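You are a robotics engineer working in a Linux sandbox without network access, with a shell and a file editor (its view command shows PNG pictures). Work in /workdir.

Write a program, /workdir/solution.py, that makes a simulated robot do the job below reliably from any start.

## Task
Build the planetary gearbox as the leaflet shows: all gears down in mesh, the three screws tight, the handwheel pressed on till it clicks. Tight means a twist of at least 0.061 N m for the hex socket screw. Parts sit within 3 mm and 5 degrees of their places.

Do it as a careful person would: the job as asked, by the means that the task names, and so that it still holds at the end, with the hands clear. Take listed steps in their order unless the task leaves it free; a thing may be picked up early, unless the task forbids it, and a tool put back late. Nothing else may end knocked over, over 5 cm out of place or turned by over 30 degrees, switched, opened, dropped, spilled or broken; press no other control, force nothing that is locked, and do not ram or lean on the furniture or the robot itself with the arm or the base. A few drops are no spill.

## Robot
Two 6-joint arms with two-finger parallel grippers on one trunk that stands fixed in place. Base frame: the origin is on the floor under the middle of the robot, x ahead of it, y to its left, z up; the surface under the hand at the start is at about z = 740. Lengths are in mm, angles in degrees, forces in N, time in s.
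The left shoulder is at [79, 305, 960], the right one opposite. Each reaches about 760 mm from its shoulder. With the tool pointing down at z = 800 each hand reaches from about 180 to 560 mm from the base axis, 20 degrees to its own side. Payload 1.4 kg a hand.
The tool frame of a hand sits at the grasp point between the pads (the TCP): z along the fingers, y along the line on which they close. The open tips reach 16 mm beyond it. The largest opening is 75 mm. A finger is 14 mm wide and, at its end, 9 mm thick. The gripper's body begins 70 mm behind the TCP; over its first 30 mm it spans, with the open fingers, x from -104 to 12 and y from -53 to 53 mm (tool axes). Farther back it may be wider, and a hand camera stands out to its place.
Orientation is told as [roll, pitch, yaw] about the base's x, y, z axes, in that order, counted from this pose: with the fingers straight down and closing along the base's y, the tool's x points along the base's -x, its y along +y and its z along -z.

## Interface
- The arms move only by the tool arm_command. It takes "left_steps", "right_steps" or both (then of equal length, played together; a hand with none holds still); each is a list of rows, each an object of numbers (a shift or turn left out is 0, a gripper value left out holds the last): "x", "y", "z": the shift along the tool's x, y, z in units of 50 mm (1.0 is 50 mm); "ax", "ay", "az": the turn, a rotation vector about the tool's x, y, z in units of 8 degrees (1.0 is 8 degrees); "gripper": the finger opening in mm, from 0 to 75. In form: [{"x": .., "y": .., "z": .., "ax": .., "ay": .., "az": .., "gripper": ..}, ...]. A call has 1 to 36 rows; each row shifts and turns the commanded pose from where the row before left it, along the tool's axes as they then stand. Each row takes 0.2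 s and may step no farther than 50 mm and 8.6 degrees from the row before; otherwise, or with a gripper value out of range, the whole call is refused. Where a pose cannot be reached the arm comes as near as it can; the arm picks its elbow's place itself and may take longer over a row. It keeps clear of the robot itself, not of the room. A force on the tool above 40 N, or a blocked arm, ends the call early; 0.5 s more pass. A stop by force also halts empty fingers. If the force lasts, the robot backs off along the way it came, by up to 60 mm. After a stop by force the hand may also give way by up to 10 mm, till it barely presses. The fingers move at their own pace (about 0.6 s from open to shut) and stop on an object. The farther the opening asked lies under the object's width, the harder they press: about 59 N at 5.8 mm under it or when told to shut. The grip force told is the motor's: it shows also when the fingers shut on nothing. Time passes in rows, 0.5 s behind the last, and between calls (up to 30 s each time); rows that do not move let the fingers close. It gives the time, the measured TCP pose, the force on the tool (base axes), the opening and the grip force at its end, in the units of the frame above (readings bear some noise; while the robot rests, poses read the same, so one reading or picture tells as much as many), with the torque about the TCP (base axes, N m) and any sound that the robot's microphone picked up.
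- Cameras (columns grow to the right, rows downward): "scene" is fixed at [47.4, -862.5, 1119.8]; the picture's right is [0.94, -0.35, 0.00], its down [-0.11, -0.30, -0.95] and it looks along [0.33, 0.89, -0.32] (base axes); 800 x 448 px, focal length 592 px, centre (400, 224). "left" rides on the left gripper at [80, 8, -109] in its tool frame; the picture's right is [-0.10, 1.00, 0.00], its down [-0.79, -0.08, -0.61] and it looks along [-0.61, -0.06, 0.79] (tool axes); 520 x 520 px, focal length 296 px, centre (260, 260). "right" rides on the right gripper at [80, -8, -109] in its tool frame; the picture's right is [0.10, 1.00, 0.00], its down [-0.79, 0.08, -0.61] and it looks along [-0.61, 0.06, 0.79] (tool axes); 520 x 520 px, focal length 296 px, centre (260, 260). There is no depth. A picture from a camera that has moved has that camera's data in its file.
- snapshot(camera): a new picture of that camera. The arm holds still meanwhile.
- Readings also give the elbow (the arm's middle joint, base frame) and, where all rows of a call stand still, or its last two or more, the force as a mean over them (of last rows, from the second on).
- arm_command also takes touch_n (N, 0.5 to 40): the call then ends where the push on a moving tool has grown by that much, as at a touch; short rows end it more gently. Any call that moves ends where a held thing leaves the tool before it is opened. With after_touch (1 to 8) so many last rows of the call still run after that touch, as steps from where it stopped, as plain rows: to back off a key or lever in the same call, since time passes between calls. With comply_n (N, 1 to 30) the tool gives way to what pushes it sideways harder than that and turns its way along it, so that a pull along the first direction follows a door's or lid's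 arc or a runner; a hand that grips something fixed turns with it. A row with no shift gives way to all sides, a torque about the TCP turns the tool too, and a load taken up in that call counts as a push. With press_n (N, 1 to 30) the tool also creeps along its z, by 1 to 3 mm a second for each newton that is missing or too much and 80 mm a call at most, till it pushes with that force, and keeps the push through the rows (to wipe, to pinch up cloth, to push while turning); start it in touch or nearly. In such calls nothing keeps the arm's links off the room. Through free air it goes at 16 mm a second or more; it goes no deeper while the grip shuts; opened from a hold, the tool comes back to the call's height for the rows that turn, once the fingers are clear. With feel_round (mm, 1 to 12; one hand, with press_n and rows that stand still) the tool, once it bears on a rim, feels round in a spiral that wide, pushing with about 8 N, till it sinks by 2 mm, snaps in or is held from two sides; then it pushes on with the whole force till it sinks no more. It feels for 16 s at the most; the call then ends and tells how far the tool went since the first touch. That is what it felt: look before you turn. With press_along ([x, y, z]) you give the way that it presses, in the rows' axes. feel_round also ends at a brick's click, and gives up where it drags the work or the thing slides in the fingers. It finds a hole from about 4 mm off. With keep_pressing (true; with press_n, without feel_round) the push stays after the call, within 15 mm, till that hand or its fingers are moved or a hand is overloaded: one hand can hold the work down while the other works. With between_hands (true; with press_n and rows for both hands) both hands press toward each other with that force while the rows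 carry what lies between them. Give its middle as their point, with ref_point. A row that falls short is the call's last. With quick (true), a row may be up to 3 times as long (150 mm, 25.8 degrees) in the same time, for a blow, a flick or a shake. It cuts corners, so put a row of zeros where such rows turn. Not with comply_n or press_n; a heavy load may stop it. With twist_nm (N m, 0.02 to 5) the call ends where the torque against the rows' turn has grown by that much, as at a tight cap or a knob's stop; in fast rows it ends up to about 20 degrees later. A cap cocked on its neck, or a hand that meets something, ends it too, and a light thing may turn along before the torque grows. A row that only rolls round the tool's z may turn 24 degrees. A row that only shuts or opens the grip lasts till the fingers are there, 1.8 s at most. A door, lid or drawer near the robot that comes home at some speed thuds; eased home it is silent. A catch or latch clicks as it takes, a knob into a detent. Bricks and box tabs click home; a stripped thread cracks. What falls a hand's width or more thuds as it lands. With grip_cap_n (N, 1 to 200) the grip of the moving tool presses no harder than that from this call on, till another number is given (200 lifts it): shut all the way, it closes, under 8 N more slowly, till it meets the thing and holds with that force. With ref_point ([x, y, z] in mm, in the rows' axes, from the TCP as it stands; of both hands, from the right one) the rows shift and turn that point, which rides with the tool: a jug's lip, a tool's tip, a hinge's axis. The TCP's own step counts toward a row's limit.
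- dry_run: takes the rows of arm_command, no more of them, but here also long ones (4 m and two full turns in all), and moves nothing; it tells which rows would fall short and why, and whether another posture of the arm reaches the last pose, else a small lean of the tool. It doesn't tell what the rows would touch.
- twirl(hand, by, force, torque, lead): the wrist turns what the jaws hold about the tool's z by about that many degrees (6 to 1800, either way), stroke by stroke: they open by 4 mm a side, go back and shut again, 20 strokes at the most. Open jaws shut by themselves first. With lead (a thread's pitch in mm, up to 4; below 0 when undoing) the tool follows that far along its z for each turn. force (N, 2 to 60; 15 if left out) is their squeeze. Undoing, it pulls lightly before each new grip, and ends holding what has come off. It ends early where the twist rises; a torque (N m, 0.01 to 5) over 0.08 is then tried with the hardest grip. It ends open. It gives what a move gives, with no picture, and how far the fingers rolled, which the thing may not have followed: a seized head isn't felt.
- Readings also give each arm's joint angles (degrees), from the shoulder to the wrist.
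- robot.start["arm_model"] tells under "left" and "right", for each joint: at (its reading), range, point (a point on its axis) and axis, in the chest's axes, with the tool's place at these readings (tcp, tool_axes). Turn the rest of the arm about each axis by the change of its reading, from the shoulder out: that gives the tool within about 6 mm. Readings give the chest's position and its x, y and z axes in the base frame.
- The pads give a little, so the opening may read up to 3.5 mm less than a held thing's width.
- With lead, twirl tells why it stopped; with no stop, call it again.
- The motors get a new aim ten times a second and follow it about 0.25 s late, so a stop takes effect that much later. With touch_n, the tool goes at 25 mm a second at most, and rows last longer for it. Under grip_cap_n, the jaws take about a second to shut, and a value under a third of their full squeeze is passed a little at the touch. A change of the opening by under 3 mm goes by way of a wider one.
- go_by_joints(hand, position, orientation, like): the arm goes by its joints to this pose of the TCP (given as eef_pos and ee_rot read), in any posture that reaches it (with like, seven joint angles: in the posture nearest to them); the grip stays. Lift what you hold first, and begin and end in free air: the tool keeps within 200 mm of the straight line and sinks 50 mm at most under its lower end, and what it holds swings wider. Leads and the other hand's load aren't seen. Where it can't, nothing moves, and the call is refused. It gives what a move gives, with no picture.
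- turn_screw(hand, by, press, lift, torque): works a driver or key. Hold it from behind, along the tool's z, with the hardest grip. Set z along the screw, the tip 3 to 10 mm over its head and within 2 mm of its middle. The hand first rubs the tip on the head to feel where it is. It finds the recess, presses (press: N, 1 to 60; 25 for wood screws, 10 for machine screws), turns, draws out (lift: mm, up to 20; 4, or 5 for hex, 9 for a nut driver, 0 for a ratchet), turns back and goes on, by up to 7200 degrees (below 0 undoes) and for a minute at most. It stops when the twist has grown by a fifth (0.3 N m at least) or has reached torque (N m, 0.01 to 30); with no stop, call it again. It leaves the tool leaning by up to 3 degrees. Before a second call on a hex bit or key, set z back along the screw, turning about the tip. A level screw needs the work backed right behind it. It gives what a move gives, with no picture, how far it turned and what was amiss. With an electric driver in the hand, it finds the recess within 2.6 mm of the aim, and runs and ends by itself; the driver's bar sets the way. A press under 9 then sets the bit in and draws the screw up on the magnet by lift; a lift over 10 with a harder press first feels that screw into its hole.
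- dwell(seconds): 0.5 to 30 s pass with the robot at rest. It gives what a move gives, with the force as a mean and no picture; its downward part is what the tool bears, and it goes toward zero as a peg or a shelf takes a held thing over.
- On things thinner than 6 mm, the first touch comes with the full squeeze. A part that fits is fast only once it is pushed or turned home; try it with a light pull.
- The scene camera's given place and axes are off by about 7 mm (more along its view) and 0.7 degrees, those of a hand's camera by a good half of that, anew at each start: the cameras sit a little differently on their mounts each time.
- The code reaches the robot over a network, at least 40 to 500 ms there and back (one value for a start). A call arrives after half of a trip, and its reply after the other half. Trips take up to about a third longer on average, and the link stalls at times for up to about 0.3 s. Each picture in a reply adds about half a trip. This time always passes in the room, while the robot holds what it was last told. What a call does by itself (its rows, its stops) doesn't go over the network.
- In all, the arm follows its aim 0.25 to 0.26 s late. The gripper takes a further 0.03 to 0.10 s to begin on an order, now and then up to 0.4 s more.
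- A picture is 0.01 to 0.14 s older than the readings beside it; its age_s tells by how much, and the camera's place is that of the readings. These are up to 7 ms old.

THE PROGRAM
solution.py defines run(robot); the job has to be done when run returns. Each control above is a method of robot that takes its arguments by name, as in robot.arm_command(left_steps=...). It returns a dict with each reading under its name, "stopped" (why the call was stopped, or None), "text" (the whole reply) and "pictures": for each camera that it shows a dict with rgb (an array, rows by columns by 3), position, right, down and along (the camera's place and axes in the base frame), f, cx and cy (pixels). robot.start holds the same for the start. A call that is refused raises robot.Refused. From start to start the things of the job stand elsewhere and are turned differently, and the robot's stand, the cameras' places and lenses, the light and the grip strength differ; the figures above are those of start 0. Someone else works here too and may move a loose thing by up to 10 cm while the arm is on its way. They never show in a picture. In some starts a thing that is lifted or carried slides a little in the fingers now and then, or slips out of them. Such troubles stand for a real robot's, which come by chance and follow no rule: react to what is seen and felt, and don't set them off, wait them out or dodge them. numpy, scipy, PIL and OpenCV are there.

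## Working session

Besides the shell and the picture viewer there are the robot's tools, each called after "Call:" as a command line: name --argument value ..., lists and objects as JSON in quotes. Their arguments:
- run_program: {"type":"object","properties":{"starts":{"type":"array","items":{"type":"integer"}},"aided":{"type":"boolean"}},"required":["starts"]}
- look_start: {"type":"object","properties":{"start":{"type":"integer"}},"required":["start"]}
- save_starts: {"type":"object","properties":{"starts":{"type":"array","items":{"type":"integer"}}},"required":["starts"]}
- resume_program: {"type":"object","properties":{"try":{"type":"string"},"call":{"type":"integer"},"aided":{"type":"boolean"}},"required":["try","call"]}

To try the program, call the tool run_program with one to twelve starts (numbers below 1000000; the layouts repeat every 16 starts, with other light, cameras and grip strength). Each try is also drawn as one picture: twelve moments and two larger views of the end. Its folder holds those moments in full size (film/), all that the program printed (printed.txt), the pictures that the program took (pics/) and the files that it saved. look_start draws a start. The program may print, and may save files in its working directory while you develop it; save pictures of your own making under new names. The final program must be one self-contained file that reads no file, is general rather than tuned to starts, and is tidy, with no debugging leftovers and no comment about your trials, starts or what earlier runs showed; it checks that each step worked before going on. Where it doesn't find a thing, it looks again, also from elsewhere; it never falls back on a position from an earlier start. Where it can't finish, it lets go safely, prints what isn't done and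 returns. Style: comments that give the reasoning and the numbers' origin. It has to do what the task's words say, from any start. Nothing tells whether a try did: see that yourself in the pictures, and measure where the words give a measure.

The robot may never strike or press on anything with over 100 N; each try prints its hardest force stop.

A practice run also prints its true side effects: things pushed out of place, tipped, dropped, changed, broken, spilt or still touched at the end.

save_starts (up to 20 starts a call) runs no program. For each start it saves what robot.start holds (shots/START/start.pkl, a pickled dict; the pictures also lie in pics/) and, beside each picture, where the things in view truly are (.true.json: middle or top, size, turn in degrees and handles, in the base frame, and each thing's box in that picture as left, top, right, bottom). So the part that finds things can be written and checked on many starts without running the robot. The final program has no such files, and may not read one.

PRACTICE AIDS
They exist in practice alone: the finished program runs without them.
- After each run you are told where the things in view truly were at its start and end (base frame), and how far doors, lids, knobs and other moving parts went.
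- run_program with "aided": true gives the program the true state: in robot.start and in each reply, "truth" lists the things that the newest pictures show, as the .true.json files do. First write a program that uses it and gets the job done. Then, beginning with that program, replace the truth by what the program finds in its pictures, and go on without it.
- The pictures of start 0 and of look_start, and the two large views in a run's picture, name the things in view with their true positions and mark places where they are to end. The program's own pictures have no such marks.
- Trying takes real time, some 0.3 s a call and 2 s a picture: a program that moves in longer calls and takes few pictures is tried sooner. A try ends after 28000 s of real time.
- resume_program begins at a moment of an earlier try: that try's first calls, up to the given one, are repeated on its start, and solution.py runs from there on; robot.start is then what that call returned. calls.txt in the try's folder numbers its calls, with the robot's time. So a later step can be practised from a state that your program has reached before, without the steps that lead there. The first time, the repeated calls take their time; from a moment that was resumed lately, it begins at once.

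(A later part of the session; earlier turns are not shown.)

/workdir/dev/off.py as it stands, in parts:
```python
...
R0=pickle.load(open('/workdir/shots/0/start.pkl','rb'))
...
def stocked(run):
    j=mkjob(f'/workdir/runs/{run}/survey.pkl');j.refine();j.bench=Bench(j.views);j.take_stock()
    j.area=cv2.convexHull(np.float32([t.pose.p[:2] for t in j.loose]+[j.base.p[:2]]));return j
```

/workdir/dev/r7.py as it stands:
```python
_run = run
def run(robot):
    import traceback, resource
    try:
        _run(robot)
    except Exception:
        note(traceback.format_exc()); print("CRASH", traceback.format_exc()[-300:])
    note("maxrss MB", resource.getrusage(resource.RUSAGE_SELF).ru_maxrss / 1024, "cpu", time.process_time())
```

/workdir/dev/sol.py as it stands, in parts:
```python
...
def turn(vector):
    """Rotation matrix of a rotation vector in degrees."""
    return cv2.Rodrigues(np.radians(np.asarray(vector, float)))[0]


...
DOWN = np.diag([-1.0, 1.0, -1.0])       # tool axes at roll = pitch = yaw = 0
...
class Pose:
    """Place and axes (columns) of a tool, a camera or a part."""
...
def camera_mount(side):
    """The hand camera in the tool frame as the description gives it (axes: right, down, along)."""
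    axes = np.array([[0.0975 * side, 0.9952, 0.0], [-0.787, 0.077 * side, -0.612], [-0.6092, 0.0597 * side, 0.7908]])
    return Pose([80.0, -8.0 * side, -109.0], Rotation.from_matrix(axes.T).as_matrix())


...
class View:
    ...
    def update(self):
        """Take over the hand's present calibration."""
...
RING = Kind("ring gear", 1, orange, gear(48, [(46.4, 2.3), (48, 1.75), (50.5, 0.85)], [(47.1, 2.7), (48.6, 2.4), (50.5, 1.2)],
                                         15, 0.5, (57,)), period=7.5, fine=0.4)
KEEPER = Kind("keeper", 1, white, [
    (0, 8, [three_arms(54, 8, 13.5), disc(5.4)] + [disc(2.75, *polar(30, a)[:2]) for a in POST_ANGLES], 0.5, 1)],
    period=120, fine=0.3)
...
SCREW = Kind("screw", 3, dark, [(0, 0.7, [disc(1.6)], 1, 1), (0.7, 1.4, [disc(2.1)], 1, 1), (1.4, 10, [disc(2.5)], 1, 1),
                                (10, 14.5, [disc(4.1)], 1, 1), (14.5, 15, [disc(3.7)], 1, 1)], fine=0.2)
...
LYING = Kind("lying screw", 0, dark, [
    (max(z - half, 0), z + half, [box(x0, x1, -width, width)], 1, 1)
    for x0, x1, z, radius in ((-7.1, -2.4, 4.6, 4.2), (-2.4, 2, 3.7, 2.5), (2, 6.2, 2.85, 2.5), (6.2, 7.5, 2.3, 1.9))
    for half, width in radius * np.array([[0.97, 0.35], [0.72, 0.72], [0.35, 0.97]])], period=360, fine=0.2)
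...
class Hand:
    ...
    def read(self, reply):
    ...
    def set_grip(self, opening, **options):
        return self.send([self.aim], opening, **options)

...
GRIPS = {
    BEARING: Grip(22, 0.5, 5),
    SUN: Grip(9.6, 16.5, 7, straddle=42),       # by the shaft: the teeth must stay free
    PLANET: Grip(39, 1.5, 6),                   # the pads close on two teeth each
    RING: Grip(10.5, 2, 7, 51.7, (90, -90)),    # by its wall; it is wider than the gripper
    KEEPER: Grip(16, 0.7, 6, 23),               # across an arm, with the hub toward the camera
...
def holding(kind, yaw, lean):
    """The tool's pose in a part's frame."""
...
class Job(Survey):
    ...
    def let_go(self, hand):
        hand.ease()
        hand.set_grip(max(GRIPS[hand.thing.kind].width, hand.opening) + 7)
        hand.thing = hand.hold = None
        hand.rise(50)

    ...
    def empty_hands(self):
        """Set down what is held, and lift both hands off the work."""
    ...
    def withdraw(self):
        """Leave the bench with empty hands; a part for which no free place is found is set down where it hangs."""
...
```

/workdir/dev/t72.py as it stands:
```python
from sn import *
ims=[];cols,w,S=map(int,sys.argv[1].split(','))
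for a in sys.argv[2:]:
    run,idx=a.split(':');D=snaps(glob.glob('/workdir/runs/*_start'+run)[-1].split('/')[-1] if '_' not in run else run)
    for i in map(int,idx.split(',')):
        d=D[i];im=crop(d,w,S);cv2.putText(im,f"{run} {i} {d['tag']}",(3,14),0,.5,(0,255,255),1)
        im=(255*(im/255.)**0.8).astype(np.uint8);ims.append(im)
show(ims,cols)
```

```bash
cd /workdir/dev; cat > mock.py <<'E'
"""Smoke test: a robot that follows exactly, but cannot go below a floor; pictures are a fixed one."""
from off import *
import sol, copy
class Mock:
    class Refused(Exception): pass
    def __init__(s):
        s.start=R0;s.r={k:v for k,v in R0.items() if k!='pictures'};s.r.update(stopped=None,text='');s.floor=0;s.width=0
        s.P={h:Pose(R0[h+'_eef_pos'],Rotation.from_euler('xyz',R0[h+'_ee_rot'],degrees=True).as_matrix()@DOWN) for h in('left','right')}
    def out(s,h):
        p=s.P[h];s.r=dict(s.r);s.r[h+'_eef_pos']=[*p.p[:2],max(p.p[2],s.floor)];s.r[h+'_ee_rot']=Rotation.from_matrix(p.R@DOWN).as_euler('xyz',degrees=True);return s.r
    def arm_command(s,left_steps=None,right_steps=None,**o):
        h='left' if left_steps else 'right'
        for r in left_steps or right_steps:
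            s.P[h]=s.P[h]@Pose(50*np.array([r[k] for k in 'xyz']),turn([8*r[k] for k in('ax','ay','az')]))
            if 'gripper' in r: s.r[h+'_opening']=max(r['gripper'],s.width)
        return s.out(h)
    def go_by_joints(s,hand,position,orientation,like):
        s.P[hand]=Pose(position,Rotation.from_euler('xyz',orientation,degrees=True).as_matrix()@DOWN);return s.out(hand)
    def snapshot(s,camera):
        p=dict(R0['pictures'][camera]);c=Pose(s.r[camera+'_eef_pos'],s.P[camera].R)@camera_mount(1 if camera=='right' else -1)
        p.update(position=c.p,right=c.R[:,0],down=c.R[:,1],along=c.R[:,2]);return dict(s.r,pictures={camera:p})
def setup():
    j0=stocked('030_start145');m=Mock();j=Job(m);j.base,j.board,j.bench,j.area,j.loose=j0.base,j0.board,j0.bench,j0.area,j0.loose
    j.see_base=lambda *a,**k:True
    return j,m
def grab(j,m,kind,lean=0,real=None):
    h=j.hands[0];t=next(t for t in j.loose if t.kind is (real or kind));t.kind=kind
    h.thing,h.hold,h.first_hold=t,holding(kind,GRIPS[kind].ways[0],lean),None;m.width=GRIPS[kind].width-1;h.set_grip(0);return h
if __name__=='__main__':
    import traceback
    exec(open('/workdir/dev/r7.py').read().split('_truth = ')[0],sol.__dict__);sol.truly=lambda *a:''
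    j,m=setup()
    for kind,lean,floor,f in [(RING,0,0,j.insert),(RING,0,782,j.insert),(KEEPER,0,0,j.insert),(SCREW,0,0,j.insert_screw),(SCREW,0,801,j.insert_screw),(LYING,45,0,j.insert_lying)]:
        print('-----',kind.name,floor);m.floor=floor
        h=grab(j,m,kind,lean,SCREW if kind is LYING else None)
        try: print(f(h).p)
        except Trouble as t: print('trouble',t)
        j.let_go(h)
    j.empty_hands();j.withdraw()
E
python3 mock.py 2>&1 | grep -vE "#|^stock|judged|^board" | cut -c1-140 | awk '/-----/{n=0} n++<12 || /rror|trouble|File/'
```

```text
----- ring gear 0
 held [-21.1 51.0 18.0] [21.1 -0.7 0.0] 7.02 0.26 0.64 9.50
 held [-22.3 51.0 19.0] [22.3 -0.7 -1.2] 6.39 0.26 0.64 9.50
 @ trial [-3.0 1.3 23.4 0.2 -0.1 -0.6] [0.2 0.3 0.1 -0.1 0.0 0.0]
 @ in [-1.8 0.5 14.8 0.1 -0.0 -0.3] [-0.2 -0.2 0.4] aside [0.0 0.0 0.0] -0.50 0 0.40
 @ on [-8.2 1.1 -0.9 0.1 -0.2 -1.5] [-0.2 -0.2 0.4]
[ 0.  0. 10.]
----- ring gear 782
 held [-21.1 51.0 18.0] [21.1 -0.7 0.0] 7.02 0.26 0.64 9.50
 held [-22.3 51.0 19.0] [22.3 -0.7 -1.2] 6.39 0.26 0.64 9.50
 @ trial [-3.0 1.3 24.0 0.2 -0.1 -0.6] [0.2 0.3 0.2 -0.2 0.0 0.0]
 @ in [-1.8 0.5 24.0 0.1 -0.0 -0.3] [-0.2 -0.2 0.4] aside [0.0 0.0 0.0] -0.50 0 0.40
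 @ on [-7.9 1.1 24.0 0.1 -0.2 -1.6] [-0.2 -0.2 0.4]
 @ rocked [-17.2 2.1 24.1 0.7 -0.5 -4.0] [-0.2 -0.2 0.4]
 held [-21.4 50.9 18.0] [21.4 -0.8 -1.5] 6.19 0.26 0.64 9.50
trouble the ring gear has tilted in the fingers
----- keeper 0
 held [11.9 6.5 19.7] [11.1 6.5 -3.0] 2.30 0.21 0.82 15
 held [11.9 6.5 19.7] [11.1 6.5 -3.1] 2.30 0.21 0.82 15
 @ trial [-2.8 0.0 47.0 0.2 -0.1 -0.6] [0.2 0.3 0.1 -0.1 0.0 0.0]
 @ in [-1.8 -0.1 20.7 0.1 -0.0 -0.3] [-0.2 -0.2 0.4] aside [0.0 0.0 0.0] -0.50 0 0.40
 @ on [-12.5 -6.1 -0.3 0.1 0.2 -2.9] [-0.2 -0.2 0.4]
[ 0.   0.  26.5]
----- screw 0
 held [2.4 -3.1 26.3] [-2.4 -3.1 0.0] 0.00 0.73 0.42 7.50
 @ trial [-2.4 1.4 -6.1] [-0.2 -0.2 0.4]
 held [2.5 -3.1 26.3] [-0.1 0.0 0.0] 0.00 0.73 0.42 7.50
 hole [0.1 2.7 0.0] 0.05 False
 @ in [-1.1 0.6 -8.9] [-0.2 -0.2 0.4]
 @ in [-1.1 0.6 -8.9] [-0.2 -0.2 0.4]
 @ in [-1.1 0.6 -8.9] [-0.2 -0.2 0.4]
 @ in [-1.0 0.4 -8.9] [-0.2 -0.2 0.4]
 @ on [-12.4 1.1 -32.3] 2.16 [-0.2 -0.2 0.4] 
[-15.   -25.98  28.5 ]
----- screw 801
 held [2.4 -3.1 26.3] [-2.4 -3.1 0.0] 0.00 0.73 0.42 7.50
 @ trial [-2.4 1.4 -6.1] [-0.2 -0.2 0.4]
 held [2.5 -3.1 26.3] [-0.1 0.0 0.0] 0.00 0.73 0.42 7.50
 hole [0.1 2.7 0.0] 0.05 False
 @ in [-1.1 0.6 0.2] [-0.2 -0.2 0.4]
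 @ in [-1.0 0.6 -0.0] [-0.2 -0.2 0.4]
 @ on [-11.6 1.4 0.1] 34.63 [-0.2 -0.2 0.4] 
 @ in [-1.0 0.6 -0.0] [-0.2 -0.2 0.4]
 @ on [-11.4 1.3 0.1] 34.63 [-0.2 -0.2 0.4] 
 @ trial [-1.0 0.6 -2.5] [-0.2 -0.2 0.4]
 held [2.4 -3.1 26.5] [-0.0 0.0 0.0] 0.00 0.73 0.42 7.50
trouble the screw did not go down
----- lying screw 0
 held [-1.4 -3.6 23.9] [-1.7 -3.6 0.0] 0.00 0.78 0.37 7.50
 @ trial [-0.5 2.7 -5.2] [-0.2 -0.2 0.4]
 held [-1.4 -3.6 23.9] [-0.0 0.0 0.0] 0.00 0.78 0.37 7.50
 hole [-0.3 2.4 0.0] 0.03 True
 @ in [-0.3 1.0 -8.5] [-0.2 -0.2 0.4]
 @ in [-0.3 1.0 -8.5] [-0.2 -0.2 0.4]
 @ in [-0.2 1.0 -8.5] [-0.2 -0.2 0.4]
 @ in [-0.2 1.1 -8.5] [-0.2 -0.2 0.4]
 @ on [-0.1 0.6 -8.5] 26.04 [-0.2 -0.2 0.4] 
[-15.    25.98  28.5 ]
```

```bash
cd /workdir; cp solution.py dev/solution_031.py; free -m | head -2
```

```text
               total        used        free      shared  buff/cache   available
Mem:            3987         412        3233          13         617        3574
```

Call:
run_program --starts '[160,162,163,164,165,166,167,168,169,171,172,173]'

```text
start 160: the program ran to its end; ended at 2106 s after 1246 calls; force stops 0; side effects: none; picture: runs/031_start160/film.png
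truly, at the start (base frame, mm): gearbox base middle [278.0, -87.0, 754.0], turned -42.0 degrees; ball bearing middle [435.0, -194.0, 761.0], turned -90.0 degrees; ball bearing middle [412.0, -239.0, 755.0], turned -126.0 degrees; planet gear middle [356.0, 292.0, 747.0], turned -170.0 degrees; ball bearing middle [410.0, -290.0, 755.0], turned -114.0 degrees; planet gear middle [422.0, -78.0, 747.0], turned 123.0 degrees; sun gear middle [510.0, -401.0, 759.0], turned 83.0 degrees; ring gear middle [319.0, 171.0, 747.0], turned -108.0 degrees; three-armed keeper middle [482.0, 54.0, 744.0], turned -51.0 degrees; hex socket screw middle [454.0, -136.0, 747.0], turned 66.0 degrees; hex socket screw middle [467.0, 129.0, 747.0], turned -154.0 degrees; hex socket screw middle [326.0, -407.0, 747.0], turned 27.0 degrees; handwheel middle [310.0, -266.0, 748.0], turned 153.0 degrees; tee handle hex key middle [420.0, -341.0, 813.0], turned 0.0 degrees; model plinth middle [371.0, 462.0, 749.0], turned -90.0 degrees; belly rib middle [399.0, 711.0, 785.0], turned -90.0 degrees
truly, at the end (base frame, mm): gearbox base middle [282.0, -99.0, 754.0], turned -93.0 degrees; planet gear middle [312.0, -100.0, 758.0], turned 56.0 degrees; planet gear middle [266.0, -124.0, 758.0], turned 77.0 degrees; planet gear middle [269.0, -72.0, 758.0], turned 15.0 degrees; sun gear middle [282.0, -99.0, 770.0], turned 73.0 degrees; ring gear middle [283.0, -99.0, 757.0], turned 120.0 degrees; three-armed keeper middle [275.0, -109.0, 770.0], turned 147.0 degrees; hex socket screw middle [312.0, -101.0, 772.0], turned 20.0 degrees; hex socket screw middle [266.0, -124.0, 772.0], turned -109.0 degrees; hex socket screw middle [269.0, -72.0, 772.0], turned -16.0 degrees; handwheel middle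 [282.0, -99.0, 787.0], turned 138.0 degrees; tee handle hex key middle [420.0, -341.0, 813.0], turned 0.0 degrees; model plinth middle [371.0, 462.0, 749.0], turned -90.0 degrees; plywood dinosaur leaflet middle [645.0, 590.0, 873.0], turned -90.0 degrees
A step failed: the screw is not where it was.
The gearbox is built.

start 162: the program ran to its end; ended at 1689 s after 1017 calls; force stops 0; side effects: none; picture: runs/031_start162/film.png
truly, at the start (base frame, mm): gearbox base middle [445.0, -137.0, 754.0], turned -90.0 degrees; ball bearing middle [492.0, -281.0, 755.0], turned -89.0 degrees; planet gear middle [486.0, 143.0, 747.0], turned 76.0 degrees; ball bearing middle [534.0, -263.0, 755.0], turned -90.0 degrees; planet gear middle [537.0, 231.0, 747.0], turned 169.0 degrees; ball bearing middle [519.0, -346.0, 755.0], turned -84.0 degrees; planet gear middle [512.0, 58.0, 747.0], turned -173.0 degrees; sun gear middle [340.0, -68.0, 759.0], turned 164.0 degrees; ring gear middle [390.0, 73.0, 747.0], turned -90.0 degrees; three-armed keeper middle [586.0, -40.0, 744.0], turned 161.0 degrees; hex socket screw middle [666.0, -362.0, 747.0], turned -141.0 degrees; hex socket screw middle [424.0, -409.0, 747.0], turned 122.0 degrees; hex socket screw middle [538.0, -165.0, 747.0], turned 9.0 degrees; handwheel middle [405.0, -303.0, 748.0], turned -158.0 degrees; tee handle hex key middle [520.0, -391.0, 813.0], turned 0.0 degrees; model plinth middle [471.0, 412.0, 749.0], turned -90.0 degrees
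truly, at the end (base frame, mm): gearbox base middle [437.0, -140.0, 754.0], turned -90.0 degrees; planet gear middle [421.0, -115.0, 758.0], turned 115.0 degrees; ball bearing middle [466.0, -140.0, 754.0], turned -160.0 degrees; planet gear middle [466.0, -140.0, 758.0], turned 115.0 degrees; planet gear middle [421.0, -166.0, 758.0], turned -168.0 degrees; sun gear middle [436.0, -140.0, 770.0], turned 144.0 degrees; ring gear middle [436.0, -140.0, 757.0], turned 166.0 degrees; three-armed keeper middle [431.0, -150.0, 770.0], turned 150.0 degrees; hex socket screw middle [422.0, -166.0, 772.0], turned -91.0 degrees; hex socket screw middle [422.0, -114.0, 772.0], turned -144.0 degrees; hex socket screw middle [467.0, -140.0, 772.0], turned 39.0 degrees; handwheel middle [436.0, -140.0, 787.0], turned -162.0 degrees; tee handle hex key middle [520.0, -391.0, 813.0], turned 0.0 degrees; model plinth middle [471.0, 412.0, 749.0], turned -90.0 degrees; shoulder rib middle [387.0, 659.0, 776.0], turned -90.0 degrees; belly rib middle [499.0, 661.0, 785.0], turned -90.0 degrees
The gearbox is built.

start 163: the program ran to its end; ended at 1656 s after 935 calls; force stops 0; side effects: none; picture: runs/031_start163/film.png
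truly, at the start (base frame, mm): gearbox base middle [382.0, 57.0, 754.0], turned -88.0 degrees; ball bearing middle [445.0, -86.0, 755.0], turned -94.0 degrees; planet gear middle [355.0, 392.0, 747.0], turned 59.0 degrees; ball bearing middle [485.0, -90.0, 761.0], turned -90.0 degrees; planet gear middle [544.0, 347.0, 747.0], turned -126.0 degrees; ball bearing middle [485.0, -136.0, 761.0], turned -90.0 degrees; planet gear middle [598.0, 418.0, 747.0], turned -65.0 degrees; sun gear middle [487.0, 59.0, 759.0], turned 108.0 degrees; ring gear middle [340.0, 233.0, 747.0], turned -82.0 degrees; three-armed keeper middle [537.0, 163.0, 744.0], turned -27.0 degrees; hex socket screw middle [288.0, 8.0, 747.0], turned -36.0 degrees; hex socket screw middle [550.0, 1.0, 747.0], turned -120.0 degrees; hex socket screw middle [451.0, 165.0, 747.0], turned -92.0 degrees; handwheel middle [327.0, -63.0, 748.0], turned 49.0 degrees; tee handle hex key middle [470.0, -191.0, 813.0], turned 0.0 degrees
truly, at the end (base frame, mm): gearbox base middle [382.0, 51.0, 754.0], turned -91.0 degrees; planet gear middle [367.0, 77.0, 758.0], turned -24.0 degrees; planet gear middle [367.0, 25.0, 758.0], turned 117.0 degrees; planet gear middle [412.0, 50.0, 758.0], turned 155.0 degrees; sun gear middle [382.0, 51.0, 770.0], turned 139.0 degrees; ring gear middle [382.0, 50.0, 757.0], turned -103.0 degrees; three-armed keeper middle [394.0, 51.0, 770.0], turned -91.0 degrees; hex socket screw middle [367.0, 25.0, 772.0], turned -56.0 degrees; hex socket screw middle [412.0, 51.0, 772.0], turned -149.0 degrees; hex socket screw middle [367.0, 77.0, 772.0], turned -143.0 degrees; handwheel middle [382.0, 51.0, 787.0], turned 98.0 degrees; tee handle hex key middle [470.0, -191.0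, 813.0], turned 0.0 degrees; model plinth middle [421.0, 612.0, 749.0], turned -90.0 degrees
The gearbox is built.

start 164: the program ran to its end; ended at 1719 s after 907 calls; force stops 0; side effects: none; picture: runs/031_start164/film.png
truly, at the start (base frame, mm): gearbox base middle [302.0, -154.0, 754.0], turned 23.0 degrees; ball bearing middle [435.0, -244.0, 761.0], turned -90.0 degrees; planet gear middle [261.0, 249.0, 747.0], turned 37.0 degrees; ball bearing middle [418.0, -291.0, 755.0], turned -85.0 degrees; planet gear middle [504.0, 79.0, 747.0], turned -77.0 degrees; ball bearing middle [413.0, -334.0, 755.0], turned -86.0 degrees; planet gear middle [550.0, 215.0, 747.0], turned -35.0 degrees; sun gear middle [298.0, -375.0, 759.0], turned 34.0 degrees; ring gear middle [298.0, 99.0, 747.0], turned 31.0 degrees; three-armed keeper middle [476.0, -40.0, 744.0], turned -23.0 degrees; hex socket screw middle [340.0, -352.0, 747.0], turned -125.0 degrees; hex socket screw middle [443.0, -65.0, 747.0], turned -123.0 degrees; hex socket screw middle [511.0, -242.0, 747.0], turned 107.0 degrees; handwheel middle [456.0, -165.0, 748.0], turned 6.0 degrees; tee handle hex key middle [420.0, -391.0, 813.0], turned 0.0 degrees; model plinth middle [371.0, 412.0, 749.0], turned -90.0 degrees
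truly, at the end (base frame, mm): gearbox base middle [303.0, -149.0, 754.0], turned 22.0 degrees; ball bearing middle [333.0, -154.0, 754.0], turned -78.0 degrees; planet gear middle [292.0, -122.0, 758.0], turned -105.0 degrees; ball bearing middle [292.0, -122.0, 754.0], turned -60.0 degrees; planet gear middle [284.0, -173.0, 758.0], turned -46.0 degrees; ball bearing middle [285.0, -173.0, 754.0], turned 14.0 degrees; planet gear middle [332.0, -154.0, 758.0], turned -48.0 degrees; sun gear middle [303.0, -150.0, 770.0], turned 153.0 degrees; ring gear middle [302.0, -150.0, 757.0], turned -4.0 degrees; three-armed keeper middle [298.0, -139.0, 770.0], turned 21.0 degrees; hex socket screw middle [333.0, -154.0, 772.0], turned 150.0 degrees; hex socket screw middle [292.0, -122.0, 772.0], turned -139.0 degrees; hex socket screw middle [284.0, -173.0, 772.0], turned 100.0 degrees; handwheel middle [303.0, -149.0, 787.0], turned -20.0 degrees; tee handle hex key middle [419.0, -394.0, 813.0], turned 1.0 degrees; model plinth middle [371.0, 412.0, 749.0], turned -90.0 degrees
The gearbox is built.

start 165: the program ran to its end; ended at 1853 s after 1066 calls; force stops 0; side effects: none; picture: runs/031_start165/film.png
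truly, at the start (base frame, mm): gearbox base middle [308.0, -25.0, 754.0], turned -88.0 degrees; ball bearing middle [411.0, -146.0, 755.0], turned -98.0 degrees; planet gear middle [453.0, 345.0, 747.0], turned 84.0 degrees; ball bearing middle [390.0, -193.0, 755.0], turned -89.0 degrees; planet gear middle [410.0, 268.0, 747.0], turned 50.0 degrees; ball bearing middle [438.0, -222.0, 759.0], turned -85.0 degrees; planet gear middle [464.0, 69.0, 747.0], turned -100.0 degrees; sun gear middle [287.0, -231.0, 759.0], turned -109.0 degrees; ring gear middle [300.0, 152.0, 747.0], turned -96.0 degrees; three-armed keeper middle [469.0, -33.0, 744.0], turned -28.0 degrees; hex socket screw middle [467.0, -134.0, 747.0], turned -132.0 degrees; hex socket screw middle [542.0, -140.0, 747.0], turned 54.0 degrees; hex socket screw middle [404.0, 55.0, 747.0], turned 38.0 degrees; handwheel middle [511.0, -239.0, 748.0], turned 46.0 degrees; tee handle hex key middle [420.0, -291.0, 813.0], turned 0.0 degrees; planetary gearbox leaflet middle [689.0, -50.0, 873.0], turned -83.0 degrees
truly, at the end (base frame, mm): gearbox base middle [305.0, -29.0, 754.0], turned -86.0 degrees; planet gear middle [335.0, -27.0, 758.0], turned 77.0 degrees; planet gear middle [292.0, -56.0, 758.0], turned -22.0 degrees; planet gear middle [288.0, -5.0, 758.0], turned -123.0 degrees; sun gear middle [304.0, -29.0, 770.0], turned -90.0 degrees; ring gear middle [305.0, -30.0, 757.0], turned -85.0 degrees; three-armed keeper middle [298.0, -19.0, 770.0], turned 34.0 degrees; hex socket screw middle [288.0, -4.0, 772.0], turned -112.0 degrees; hex socket screw middle [292.0, -56.0, 772.0], turned -28.0 degrees; hex socket screw middle [335.0, -27.0, 772.0], turned 13.0 degrees; handwheel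 middle [304.0, -29.0, 787.0], turned 50.0 degrees; tee handle hex key middle [420.0, -291.0, 813.0], turned 0.0 degrees; model plinth middle [371.0, 512.0, 749.0], turned -90.0 degrees; shoulder rib middle [287.0, 759.0, 776.0], turned -90.0 degrees; belly rib middle [399.0, 761.0, 785.0], turned -90.0 degrees
A step failed: stopped in row 1 (right hand): the held thing left the tool; the commanded pose is now the measured one.
The gearbox is built.

start 166: the program ran to its end; ended at 1937 s after 1247 calls; force stops 0; side effects: none; picture: runs/031_start166/film.png
truly, at the start (base frame, mm): gearbox base middle [269.0, -142.0, 754.0], turned 117.0 degrees; ball bearing middle [418.0, -203.0, 755.0], turned -91.0 degrees; planet gear middle [376.0, 229.0, 747.0], turned -86.0 degrees; ball bearing middle [396.0, -297.0, 755.0], turned -99.0 degrees; planet gear middle [402.0, -102.0, 747.0], turned 127.0 degrees; ball bearing middle [406.0, -245.0, 755.0], turned -98.0 degrees; planet gear middle [536.0, 209.0, 747.0], turned -173.0 degrees; sun gear middle [532.0, -136.0, 759.0], turned -129.0 degrees; ring gear middle [289.0, 75.0, 747.0], turned -83.0 degrees; three-armed keeper middle [481.0, 13.0, 744.0], turned -36.0 degrees; hex socket screw middle [538.0, -246.0, 747.0], turned 174.0 degrees; hex socket screw middle [388.0, 4.0, 747.0], turned -91.0 degrees; hex socket screw middle [426.0, 24.0, 743.0], turned -173.0 degrees; handwheel middle [328.0, -379.0, 748.0], turned 88.0 degrees; tee handle hex key middle [420.0, -341.0, 813.0], turned 0.0 degrees; planetary gearbox leaflet middle [671.0, -143.0, 873.0], turned -89.0 degrees
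truly, at the end (base frame, mm): gearbox base middle [261.0, -134.0, 754.0], turned 105.0 degrees; planet gear middle [282.0, -155.0, 758.0], turned -124.0 degrees; planet gear middle [232.0, -142.0, 758.0], turned 115.0 degrees; planet gear middle [269.0, -105.0, 758.0], turned 114.0 degrees; sun gear middle [261.0, -134.0, 770.0], turned 178.0 degrees; ring gear middle [261.0, -134.0, 757.0], turned -27.0 degrees; three-armed keeper middle [250.0, -137.0, 770.0], turned 105.0 degrees; hex socket screw middle [232.0, -142.0, 772.0], turned -169.0 degrees; hex socket screw middle [282.0, -155.0, 772.0], turned -12.0 degrees; hex socket screw middle [269.0, -105.0, 772.0], turned -80.0 degrees; handwheel middle [261.0, -134.0, 787.0], turned -90.0 degrees; tee handle hex key middle [420.0, -341.0, 813.0], turned 0.0 degrees; model plinth middle [371.0, 462.0, 749.0], turned -90.0 degrees; belly rib middle [399.0, 711.0, 785.0], turned -90.0 degrees; hind leg piece middle [455.0, 717.0, 790.0], turned -90.0 degrees; plywood dinosaur leaflet middle [645.0, 590.0, 873.0], turned -90.0 degrees
A step failed: the screw is not where it was.
The gearbox is built.

start 167: the program ran to its end; ended at 2028 s after 1154 calls; force stops 0; side effects: none; picture: runs/031_start167/film.png
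truly, at the start (base frame, mm): gearbox base middle [352.0, 19.0, 754.0], turned 93.0 degrees; ball bearing middle [444.0, -111.0, 755.0], turned -97.0 degrees; planet gear middle [364.0, 316.0, 747.0], turned 92.0 degrees; ball bearing middle [485.0, -140.0, 761.0], turned -90.0 degrees; planet gear middle [477.0, 331.0, 747.0], turned -131.0 degrees; ball bearing middle [467.0, -197.0, 755.0], turned -112.0 degrees; planet gear middle [534.0, 25.0, 747.0], turned 49.0 degrees; sun gear middle [338.0, -89.0, 759.0], turned 148.0 degrees; ring gear middle [382.0, 194.0, 747.0], turned -103.0 degrees; three-armed keeper middle [526.0, 148.0, 744.0], turned 6.0 degrees; hex socket screw middle [486.0, 281.0, 747.0], turned -6.0 degrees; hex socket screw middle [477.0, 14.0, 747.0], turned 158.0 degrees; hex socket screw middle [558.0, -78.0, 747.0], turned -164.0 degrees; handwheel middle [387.0, -266.0, 748.0], turned 44.0 degrees; tee handle hex key middle [470.0, -241.0, 813.0], turned 0.0 degrees
truly, at the end (base frame, mm): gearbox base middle [354.0, 13.0, 754.0], turned 95.0 degrees; planet gear middle [366.0, 40.0, 758.0], turned 114.0 degrees; planet gear middle [371.0, -12.0, 758.0], turned 170.0 degrees; planet gear middle [324.0, 10.0, 758.0], turned -47.0 degrees; sun gear middle [354.0, 13.0, 770.0], turned -172.0 degrees; ring gear middle [353.0, 13.0, 757.0], turned -108.0 degrees; three-armed keeper middle [361.0, 4.0, 770.0], turned -145.0 degrees; hex socket screw middle [367.0, 40.0, 772.0], turned -62.0 degrees; hex socket screw middle [371.0, -11.0, 772.0], turned 48.0 degrees; hex socket screw middle [324.0, 10.0, 772.0], turned -33.0 degrees; handwheel middle [354.0, 13.0, 787.0], turned 49.0 degrees; tee handle hex key middle [470.0, -241.0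, 813.0], turned 0.0 degrees
A step failed: the bearing did not go down.
A step failed: stopped in row 1 (left hand): the held thing left the tool; the commanded pose is now the measured one.
The gearbox is built.

start 168: the program ran to its end; ended at 637 s after 407 calls; force stops 0; side effects: pg bearing2 on the floor; picture: runs/031_start168/film.png
truly, at the start (base frame, mm): gearbox base middle [245.0, -238.0, 754.0], turned -95.0 degrees; ball bearing middle [370.0, -251.0, 758.0], turned -85.0 degrees; planet gear middle [308.0, 165.0, 747.0], turned -65.0 degrees; ball bearing middle [346.0, -318.0, 755.0], turned -78.0 degrees; planet gear middle [272.0, 252.0, 747.0], turned 10.0 degrees; ball bearing middle [385.0, -336.0, 761.0], turned -90.0 degrees; planet gear middle [475.0, 100.0, 747.0], turned 141.0 degrees; sun gear middle [434.0, -316.0, 759.0], turned -42.0 degrees; ring gear middle [256.0, 20.0, 747.0], turned -77.0 degrees; three-armed keeper middle [443.0, -18.0, 744.0], turned -24.0 degrees; hex socket screw middle [467.0, -214.0, 747.0], turned 50.0 degrees; hex socket screw middle [311.0, -80.0, 747.0], turned -19.0 degrees; hex socket screw middle [450.0, -166.0, 747.0], turned -168.0 degrees; handwheel middle [202.0, -366.0, 748.0], turned -29.0 degrees; tee handle hex key middle [370.0, -391.0, 813.0], turned 0.0 degrees; planetary gearbox leaflet middle [626.0, -64.0, 873.0], turned -91.0 degrees
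truly, at the end (base frame, mm): gearbox base middle [245.0, -238.0, 754.0], turned -95.0 degrees; ball bearing middle [274.0, -240.0, 754.0], turned -70.0 degrees; planet gear middle [308.0, 165.0, 747.0], turned -65.0 degrees; ball bearing middle [227.0, -262.0, 754.0], turned -113.0 degrees; planet gear middle [272.0, 252.0, 747.0], turned 10.0 degrees; planet gear middle [475.0, 100.0, 747.0], turned 141.0 degrees; sun gear middle [434.0, -316.0, 759.0], turned -42.0 degrees; ring gear middle [256.0, 20.0, 747.0], turned -77.0 degrees; three-armed keeper middle [443.0, -18.0, 744.0], turned -24.0 degrees; hex socket screw middle [467.0, -214.0, 747.0], turned 50.0 degrees; hex socket screw middle [311.0, -80.0, 747.0], turned -19.0 degrees; hex socket screw middle [450.0, -166.0, 747.0], turned -168.0 degrees; handwheel middle [202.0, -366.0, 748.0], turned -29.0 degrees; tee handle hex key middle [370.0, -391.0, 813.0], turned 0.0 degrees; model plinth middle [321.0, 412.0, 749.0], turned -90.0 degrees; belly rib middle [349.0, 661.0, 785.0], turned -90.0 degrees
A step failed: the bearing is not in the fingers.
A step failed: a bearing was not found.
A step failed: a bearing was not found.
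A step failed: a bearing was not found.
A step failed: a bearing was not found.
A step failed: a bearing was not found.
Giving up: one step failed six times.
Not done: 1 x bearing to put in, 1 x sun gear to put in, 3 x planet to put in, 1 x ring gear to put in, 1 x keeper to put in, 3 x screw to put in, 1 x handwheel to put in

start 169: the program ran to its end; ended at 637 s after 374 calls; force stops 0; side effects: none; picture: runs/031_start169/film.png
truly, at the start (base frame, mm): gearbox base middle [436.0, -134.0, 754.0], turned 178.0 degrees; ball bearing middle [535.0, -244.0, 761.0], turned -90.0 degrees; planet gear middle [561.0, 264.0, 747.0], turned -13.0 degrees; ball bearing middle [516.0, -293.0, 755.0], turned -74.0 degrees; planet gear middle [543.0, 133.0, 747.0], turned 17.0 degrees; ball bearing middle [500.0, -336.0, 755.0], turned -103.0 degrees; planet gear middle [434.0, 167.0, 747.0], turned 53.0 degrees; sun gear middle [387.0, -312.0, 759.0], turned 12.0 degrees; ring gear middle [447.0, 21.0, 747.0], turned 83.0 degrees; three-armed keeper middle [604.0, -146.0, 744.0], turned -83.0 degrees; hex socket screw middle [536.0, -5.0, 747.0], turned 78.0 degrees; hex socket screw middle [591.0, 26.0, 747.0], turned -95.0 degrees; hex socket screw middle [422.0, -247.0, 747.0], turned 164.0 degrees; handwheel middle [693.0, -379.0, 748.0], turned 155.0 degrees; tee handle hex key middle [520.0, -391.0, 813.0], turned 0.0 degrees; model plinth middle [471.0, 412.0, 749.0], turned -90.0 degrees
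truly, at the end (base frame, mm): gearbox base middle [435.0, -135.0, 754.0], turned 178.0 degrees; ball bearing middle [409.0, -119.0, 754.0], turned 97.0 degrees; planet gear middle [561.0, 264.0, 747.0], turned -13.0 degrees; ball bearing middle [434.0, -165.0, 754.0], turned 54.0 degrees; planet gear middle [543.0, 133.0, 747.0], turned 17.0 degrees; ball bearing middle [500.0, -336.0, 755.0], turned -103.0 degrees; planet gear middle [434.0, 167.0, 747.0], turned 53.0 degrees; sun gear middle [387.0, -312.0, 759.0], turned 12.0 degrees; ring gear middle [447.0, 21.0, 747.0], turned 83.0 degrees; three-armed keeper middle [604.0, -146.0, 744.0], turned -83.0 degrees; hex socket screw middle [536.0, -5.0, 747.0], turned 78.0 degrees; hex socket screw middle [591.0, 26.0, 747.0], turned -95.0 degrees; hex socket screw middle [422.0, -247.0, 747.0], turned 164.0 degrees; handwheel middle [693.0, -379.0, 748.0], turned 155.0 degrees; tee handle hex key middle [520.0, -391.0, 813.0], turned 0.0 degrees; model plinth middle [471.0, 412.0, 749.0], turned -90.0 degrees
A step failed: no hand reaches the seat of the bearing.
A step failed: no hand reaches the seat of the bearing.
A step failed: no hand reaches the seat of the bearing.
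A step failed: no hand reaches the seat of the bearing.
A step failed: no hand reaches the seat of the bearing.
A step failed: no hand reaches the seat of the bearing.
Giving up: one step failed six times.
Not done: 1 x bearing to put in, 1 x sun gear to put in, 3 x planet to put in, 1 x ring gear to put in, 1 x keeper to put in, 3 x screw to put in, 1 x handwheel to put in

start 171: the program ran to its end; ended at 1687 s after 952 calls; force stops 0; side effects: none; picture: runs/031_start171/film.png
truly, at the start (base frame, mm): gearbox base middle [411.0, 16.0, 754.0], turned -90.0 degrees; ball bearing middle [495.0, -143.0, 755.0], turned -91.0 degrees; planet gear middle [384.0, 309.0, 747.0], turned 170.0 degrees; ball bearing middle [538.0, -111.0, 755.0], turned -93.0 degrees; planet gear middle [492.0, 357.0, 747.0], turned 61.0 degrees; ball bearing middle [505.0, -198.0, 755.0], turned -63.0 degrees; planet gear middle [555.0, 213.0, 747.0], turned -65.0 degrees; sun gear middle [433.0, -115.0, 759.0], turned 61.0 degrees; ring gear middle [403.0, 170.0, 747.0], turned 100.0 degrees; three-armed keeper middle [597.0, 78.0, 744.0], turned -87.0 degrees; hex socket screw middle [345.0, -221.0, 747.0], turned 154.0 degrees; hex socket screw middle [593.0, -216.0, 747.0], turned 32.0 degrees; hex socket screw middle [505.0, 108.0, 747.0], turned 48.0 degrees; handwheel middle [608.0, -85.0, 748.0], turned -18.0 degrees; tee handle hex key middle [520.0, -241.0, 813.0], turned 0.0 degrees
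truly, at the end (base frame, mm): gearbox base middle [410.0, 16.0, 754.0], turned -91.0 degrees; planet gear middle [395.0, 42.0, 758.0], turned 96.0 degrees; planet gear middle [439.0, 16.0, 758.0], turned 74.0 degrees; planet gear middle [394.0, -9.0, 758.0], turned -87.0 degrees; sun gear middle [409.0, 16.0, 770.0], turned 82.0 degrees; ring gear middle [409.0, 16.0, 757.0], turned 84.0 degrees; three-armed keeper middle [421.0, 16.0, 770.0], turned -91.0 degrees; hex socket screw middle [394.0, -10.0, 772.0], turned 156.0 degrees; hex socket screw middle [440.0, 16.0, 772.0], turned 94.0 degrees; hex socket screw middle [395.0, 42.0, 772.0], turned -35.0 degrees; handwheel middle [409.0, 16.0, 787.0], turned 28.0 degrees; tee handle hex key middle [520.0, -241.0, 813.0], turned 0.0 degrees
The gearbox is built.

start 172: the program ran to its end; ended at 1760 s after 988 calls; force stops 0; side effects: none; picture: runs/031_start172/film.png
truly, at the start (base frame, mm): gearbox base middle [431.0, 49.0, 754.0], turned -88.0 degrees; ball bearing middle [521.0, -92.0, 759.0], turned -86.0 degrees; planet gear middle [580.0, 238.0, 747.0], turned -21.0 degrees; ball bearing middle [518.0, -144.0, 755.0], turned -84.0 degrees; planet gear middle [545.0, 327.0, 747.0], turned 138.0 degrees; ball bearing middle [515.0, -197.0, 755.0], turned -90.0 degrees; planet gear middle [593.0, -2.0, 747.0], turned 107.0 degrees; sun gear middle [453.0, 185.0, 759.0], turned 65.0 degrees; ring gear middle [425.0, 328.0, 747.0], turned -155.0 degrees; three-armed keeper middle [567.0, 115.0, 744.0], turned -30.0 degrees; hex socket screw middle [440.0, -148.0, 747.0], turned 146.0 degrees; hex socket screw middle [536.0, 4.0, 747.0], turned -32.0 degrees; hex socket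 screw middle [451.0, -186.0, 747.0], turned -147.0 degrees; handwheel middle [359.0, -124.0, 748.0], turned -49.0 degrees; tee handle hex key middle [520.0, -241.0, 813.0], turned 0.0 degrees; model plinth middle [471.0, 562.0, 749.0], turned -90.0 degrees
truly, at the end (base frame, mm): gearbox base middle [432.0, 47.0, 754.0], turned -88.0 degrees; planet gear middle [418.0, 20.0, 758.0], turned -12.0 degrees; planet gear middle [462.0, 47.0, 758.0], turned 87.0 degrees; planet gear middle [416.0, 72.0, 758.0], turned 110.0 degrees; sun gear middle [432.0, 47.0, 770.0], turned 67.0 degrees; ring gear middle [432.0, 46.0, 757.0], turned 166.0 degrees; three-armed keeper middle [426.0, 57.0, 770.0], turned 32.0 degrees; hex socket screw middle [418.0, 20.0, 772.0], turned 172.0 degrees; hex socket screw middle [416.0, 72.0, 772.0], turned 100.0 degrees; hex socket screw middle [462.0, 48.0, 772.0], turned -80.0 degrees; handwheel middle [432.0, 47.0, 787.0], turned 104.0 degrees; tee handle hex key middle [520.0, -241.0, 813.0], turned 0.0 degrees; model plinth middle [471.0, 562.0, 749.0], turned -90.0 degrees
The gearbox is built.

start 173: the program ran to its end; ended at 1810 s after 1052 calls; force stops 0; side effects: none; picture: runs/031_start173/film.png
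truly, at the start (base frame, mm): gearbox base middle [384.0, -102.0, 754.0], turned -85.0 degrees; ball bearing middle [485.0, -194.0, 761.0], turned -90.0 degrees; planet gear middle [331.0, 252.0, 747.0], turned 119.0 degrees; ball bearing middle [464.0, -241.0, 755.0], turned -86.0 degrees; planet gear middle [399.0, 260.0, 747.0], turned -12.0 degrees; ball bearing middle [470.0, -301.0, 755.0], turned -81.0 degrees; planet gear middle [480.0, 190.0, 747.0], turned -170.0 degrees; sun gear middle [390.0, -227.0, 759.0], turned -127.0 degrees; ring gear middle [347.0, 137.0, 747.0], turned 80.0 degrees; three-armed keeper middle [516.0, 41.0, 744.0], turned -31.0 degrees; hex socket screw middle [507.0, -57.0, 747.0], turned -137.0 degrees; hex socket screw middle [508.0, -94.0, 747.0], turned -114.0 degrees; hex socket screw middle [343.0, -9.0, 747.0], turned -2.0 degrees; handwheel middle [302.0, -298.0, 748.0], turned 176.0 degrees; tee handle hex key middle [470.0, -341.0, 813.0], turned 0.0 degrees; model plinth middle [421.0, 462.0, 749.0], turned -90.0 degrees
truly, at the end (base frame, mm): gearbox base middle [385.0, -100.0, 754.0], turned -85.0 degrees; planet gear middle [367.0, -76.0, 758.0], turned 76.0 degrees; planet gear middle [414.0, -97.0, 758.0], turned -4.0 degrees; planet gear middle [372.0, -127.0, 758.0], turned -105.0 degrees; sun gear middle [384.0, -100.0, 770.0], turned -85.0 degrees; ring gear middle [384.0, -100.0, 757.0], turned 95.0 degrees; three-armed keeper middle [396.0, -99.0, 770.0], turned -85.0 degrees; hex socket screw middle [372.0, -127.0, 772.0], turned -89.0 degrees; hex socket screw middle [414.0, -98.0, 772.0], turned -122.0 degrees; hex socket screw middle [367.0, -76.0, 772.0], turned -32.0 degrees; handwheel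 middle [384.0, -100.0, 787.0], turned 170.0 degrees; tee handle hex key middle [470.0, -341.0, 813.0], turned 0.0 degrees; model plinth middle [421.0, 462.0, 749.0], turned -90.0 degrees; shoulder rib middle [337.0, 709.0, 776.0], turned -90.0 degrees; belly rib middle [449.0, 711.0, 785.0], turned -90.0 degrees; hind leg piece middle [505.0, 717.0, 790.0], turned -90.0 degrees
A step failed: the screw did not go down.
The gearbox is built.
```

```bash
cd /workdir; grep -n -B22 -m1 "^!!" runs/031_start168/log.txt | cut -c1-170; echo; sed -n 1,200p runs/031_start169/log.txt | grep -E "^(==|!!|base|board)" | head -30 | cut -c1-200
```

```text
95-   # 14 held
96- held [-2.2 -0.0 17.8] [0.0 -0.1 0.0] 0.00 0.76 0.79 20.30
97- base [0.1 -0.0 -0.5] -1.05 [0.3 0.0] 86 1
98- @ trial [-0.6 -1.2 32.3 1.2 0.1 -0.2] [0.3 0.7 0.2 -0.3 0.0 0.0]
99- @ in [-1.3 -0.8 22.7 0.2 0.1 -0.6] [-0.4 0.7 1.7] aside [0.0 0.0 0.0] -0.50 0 0.40
100- @ on [-0.4 -0.6 13.3 0.3 0.3 -0.4] [-0.9 -0.9 14.8]
101- @ on [-0.6 -0.5 13.4 0.3 0.1 -0.8] [-0.8 -1.8 15.0]
102- @ rocked [-1.0 -0.4 13.3 0.1 -0.2 -1.3] [-0.5 -1.4 15.6]
103- base [-0.3 0.7 0.5] 0.45 [0.2 -0.0] 91 2
104-   # 15 after
105- built bearing [0.3 0.2 0.0] 0.00 0.77 1.00
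106-== bearing [386.5 -340.2 752.0] direct right -7 1.84 1.78 3.63 1.92 t 202.20
107- pegs 3.49 3.19 0.70
108- refind bearing [-8.7 1.7 6.0] 0.00 0.72 1.00 False
109-   # 16 find
110- touch [-0.0 0.4 1.4] [0.1 -0.2 -0.1] [-0.8 0.0 9.2] 9.13 0
111- pegs 2.49 2.59 0.54
112- refind bearing [0.6 -0.1 0.0] 0.00 0.58 1.00 False
113-   # 17 find
114- at grasp [-0.1 -0.9 -6.5]
115- at grasp [0.8 -0.7 0.7]
116- shut 6.40 51.00 [1.0 -2.6 -0.9]
117:!! trouble the bearing is not in the fingers

base right 0 [459.0 -145.1 910.0] 2 [-0.0 -0.1 0.4 0.3 1.1 -6.4] [436.2 -139.6 740.0] 26.50
base right -50 [471.9 -157.7 870.0] 3 [-0.0 -0.1 0.3 0.6 0.9 -7.1] [434.5 -139.1 740.0] 27.09
base right -85 [448.7 -165.5 830.0] 4 [-0.0 -0.1 0.3 0.8 0.8 -7.3] [433.4 -139.4 740.0] 27.09
base right 0 [474.7 -121.6 830.0] 5 [0.0 -0.2 0.5 0.8 0.9 -7.6] [432.3 -140.0 740.0] 27.52
base right 50 [443.9 -101.7 870.0] 6 [0.0 -0.2 0.5 0.9 0.9 -7.4] [431.8 -139.9 740.0] 27.45
base right 85 [422.4 -111.4 830.0] 7 [0.0 -0.2 0.5 1.0 1.0 -7.4] [431.1 -140.4 740.0] 27.57
base right 0 [412.7 -148.3 890.0] 8 [-0.0 -0.3 0.8 0.8 1.0 -7.4] [431.1 -140.5 740.0] 27.63
base left 0 [386.0 -87.0 910.0] 1 [2.3 0.5 -0.3 -4.4 -0.6 -2.1] [436.7 -154.1 740.0] 25.68
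base left -50 [369.5 -113.4 870.0] 2 [2.3 0.5 -0.3 -4.5 -0.5 -1.9] [436.8 -154.5 740.0] 25.65
base left -85 [367.6 -111.5 830.0] 3 [2.3 0.5 -0.3 -4.6 -0.5 -1.9] [436.8 -154.7 740.0] 25.66
base left 0 [401.7 -112.3 830.0] 4 [2.2 0.6 -0.5 -4.6 -0.6 -2.1] [437.1 -155.3 740.0] 25.52
base left 50 [409.6 -81.8 870.0] 5 [2.1 0.7 -0.6 -4.5 -0.7 -2.2] [437.1 -155.3 740.0] 25.49
base left 85 [407.7 -79.3 830.0] 6 [2.1 0.7 -0.7 -4.4 -0.9 -2.4] [437.1 -155.2 740.0] 25.48
base left 0 [411.6 -124.4 890.0] 7 [2.1 0.7 -0.7 -4.4 -0.9 -2.4] [437.1 -155.2 740.0] 25.49
board [506.5 -408.5 740.0] 0.00 [509.4 -416.3 740.0] -1.84 0.74 [510.3 -413.6 740.0] -2.19 0.79 [507.0 -416.3 740.0] -2.13 0.79 [509.9 -413.8 740.0] -2.41 0.83
== bearing [534.2 -269.5 752.0] direct right 0 1.08 1.86 3.10 1.08 t 84.70
== bearing [508.8 -315.3 752.0] direct right 7 0.03 1.82 1.85 0.01 t 160.70
!! trouble no hand reaches the seat of the bearing
board [505.1 -412.8 740.0] 0.00 [508.6 -414.7 740.0] -2.25 0.75 [508.5 -416.3 740.0] -1.99 0.89 [509.3 -416.1 740.0] -1.92 0.86 [509.4 -413.7 740.0] -2.14 0.86
!! trouble no hand reaches the seat of the bearing
board [506.6 -413.4 740.0] 0.00 [508.7 -414.9 740.0] -2.26 0.77 [508.2 -417.0 740.0] -1.98 0.91 [509.1 -415.8 740.0] -1.91 0.87 [510.1 -413.7 740.0] -2.09 0.87
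!! trouble no hand reaches the seat of the bearing
board [507.3 -411.4 740.0] -9.00 [509.5 -414.9 740.0] -2.00 0.77 [508.3 -416.8 740.0] -2.00 0.91 [509.1 -416.1 740.0] -2.00 0.87 [509.7 -413.6 740.0] -2.24 0.87
!! trouble no hand reaches the seat of the bearing
board [507.3 -411.2 740.0] -9.00 [508.2 -415.1 740.0] -2.31 0.77 [508.4 -416.3 740.0] -2.00 0.91 [509.2 -415.5 740.0] -2.00 0.86 [509.9 -413.7 740.0] -2.27 0.87
!! trouble no hand reaches the seat of the bearing
```

```bash
cd /workdir/dev; python3 t72.py 2,200,500 168:16,17; ls ../runs/031_start168/ ../runs/031_start168/film; grep -n -E "" ../runs/031_start168/calls.txt | sed -n 125,150p | cut -c1-200
```

```text
../runs/031_start168/:
calls.txt
film
film.png
log.txt
look276.pkl
look358.pkl
look440.pkl
look523.pkl
look605.pkl
pics
printed.txt
snaps.pkl
solution.py
survey.pkl

../runs/031_start168/film:
00_0s.png
01_23s.png
02_48s.png
03_70s.png
04_121s.png
05_153s.png
06_192s.png
07_244s.png
08_326s.png
09_411s.png
10_523s.png
11_637s.png
125:125 183.5 s arm_command
126:126 183.6 s snapshot
127:127 184.6 s go_by_joints
128:128 187.3 s arm_command
129:129 187.4 s snapshot
130:130 188.8 s arm_command
131:131 189.6 s go_by_joints
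132:132 192.3 s arm_command
133:133 194.1 s arm_command
134:134 195.1 s arm_command
135:135 197.2 s arm_command
136:136 198.4 s arm_command
137:137 199.2 s arm_command
138:138 200.2 s arm_command
139:139 202.2 s arm_command
140:140 202.2 s snapshot
141:141 204.1 s arm_command
142:142 206.7 s arm_command
143:143 207.9 s arm_command
144:144 207.9 s snapshot
145:145 209.0 s go_by_joints
146:146 212.8 s arm_command
147:147 212.9 s snapshot
148:148 214.8 s arm_command
149:149 215.6 s go_by_joints
150:150 218.2 s arm_command
```

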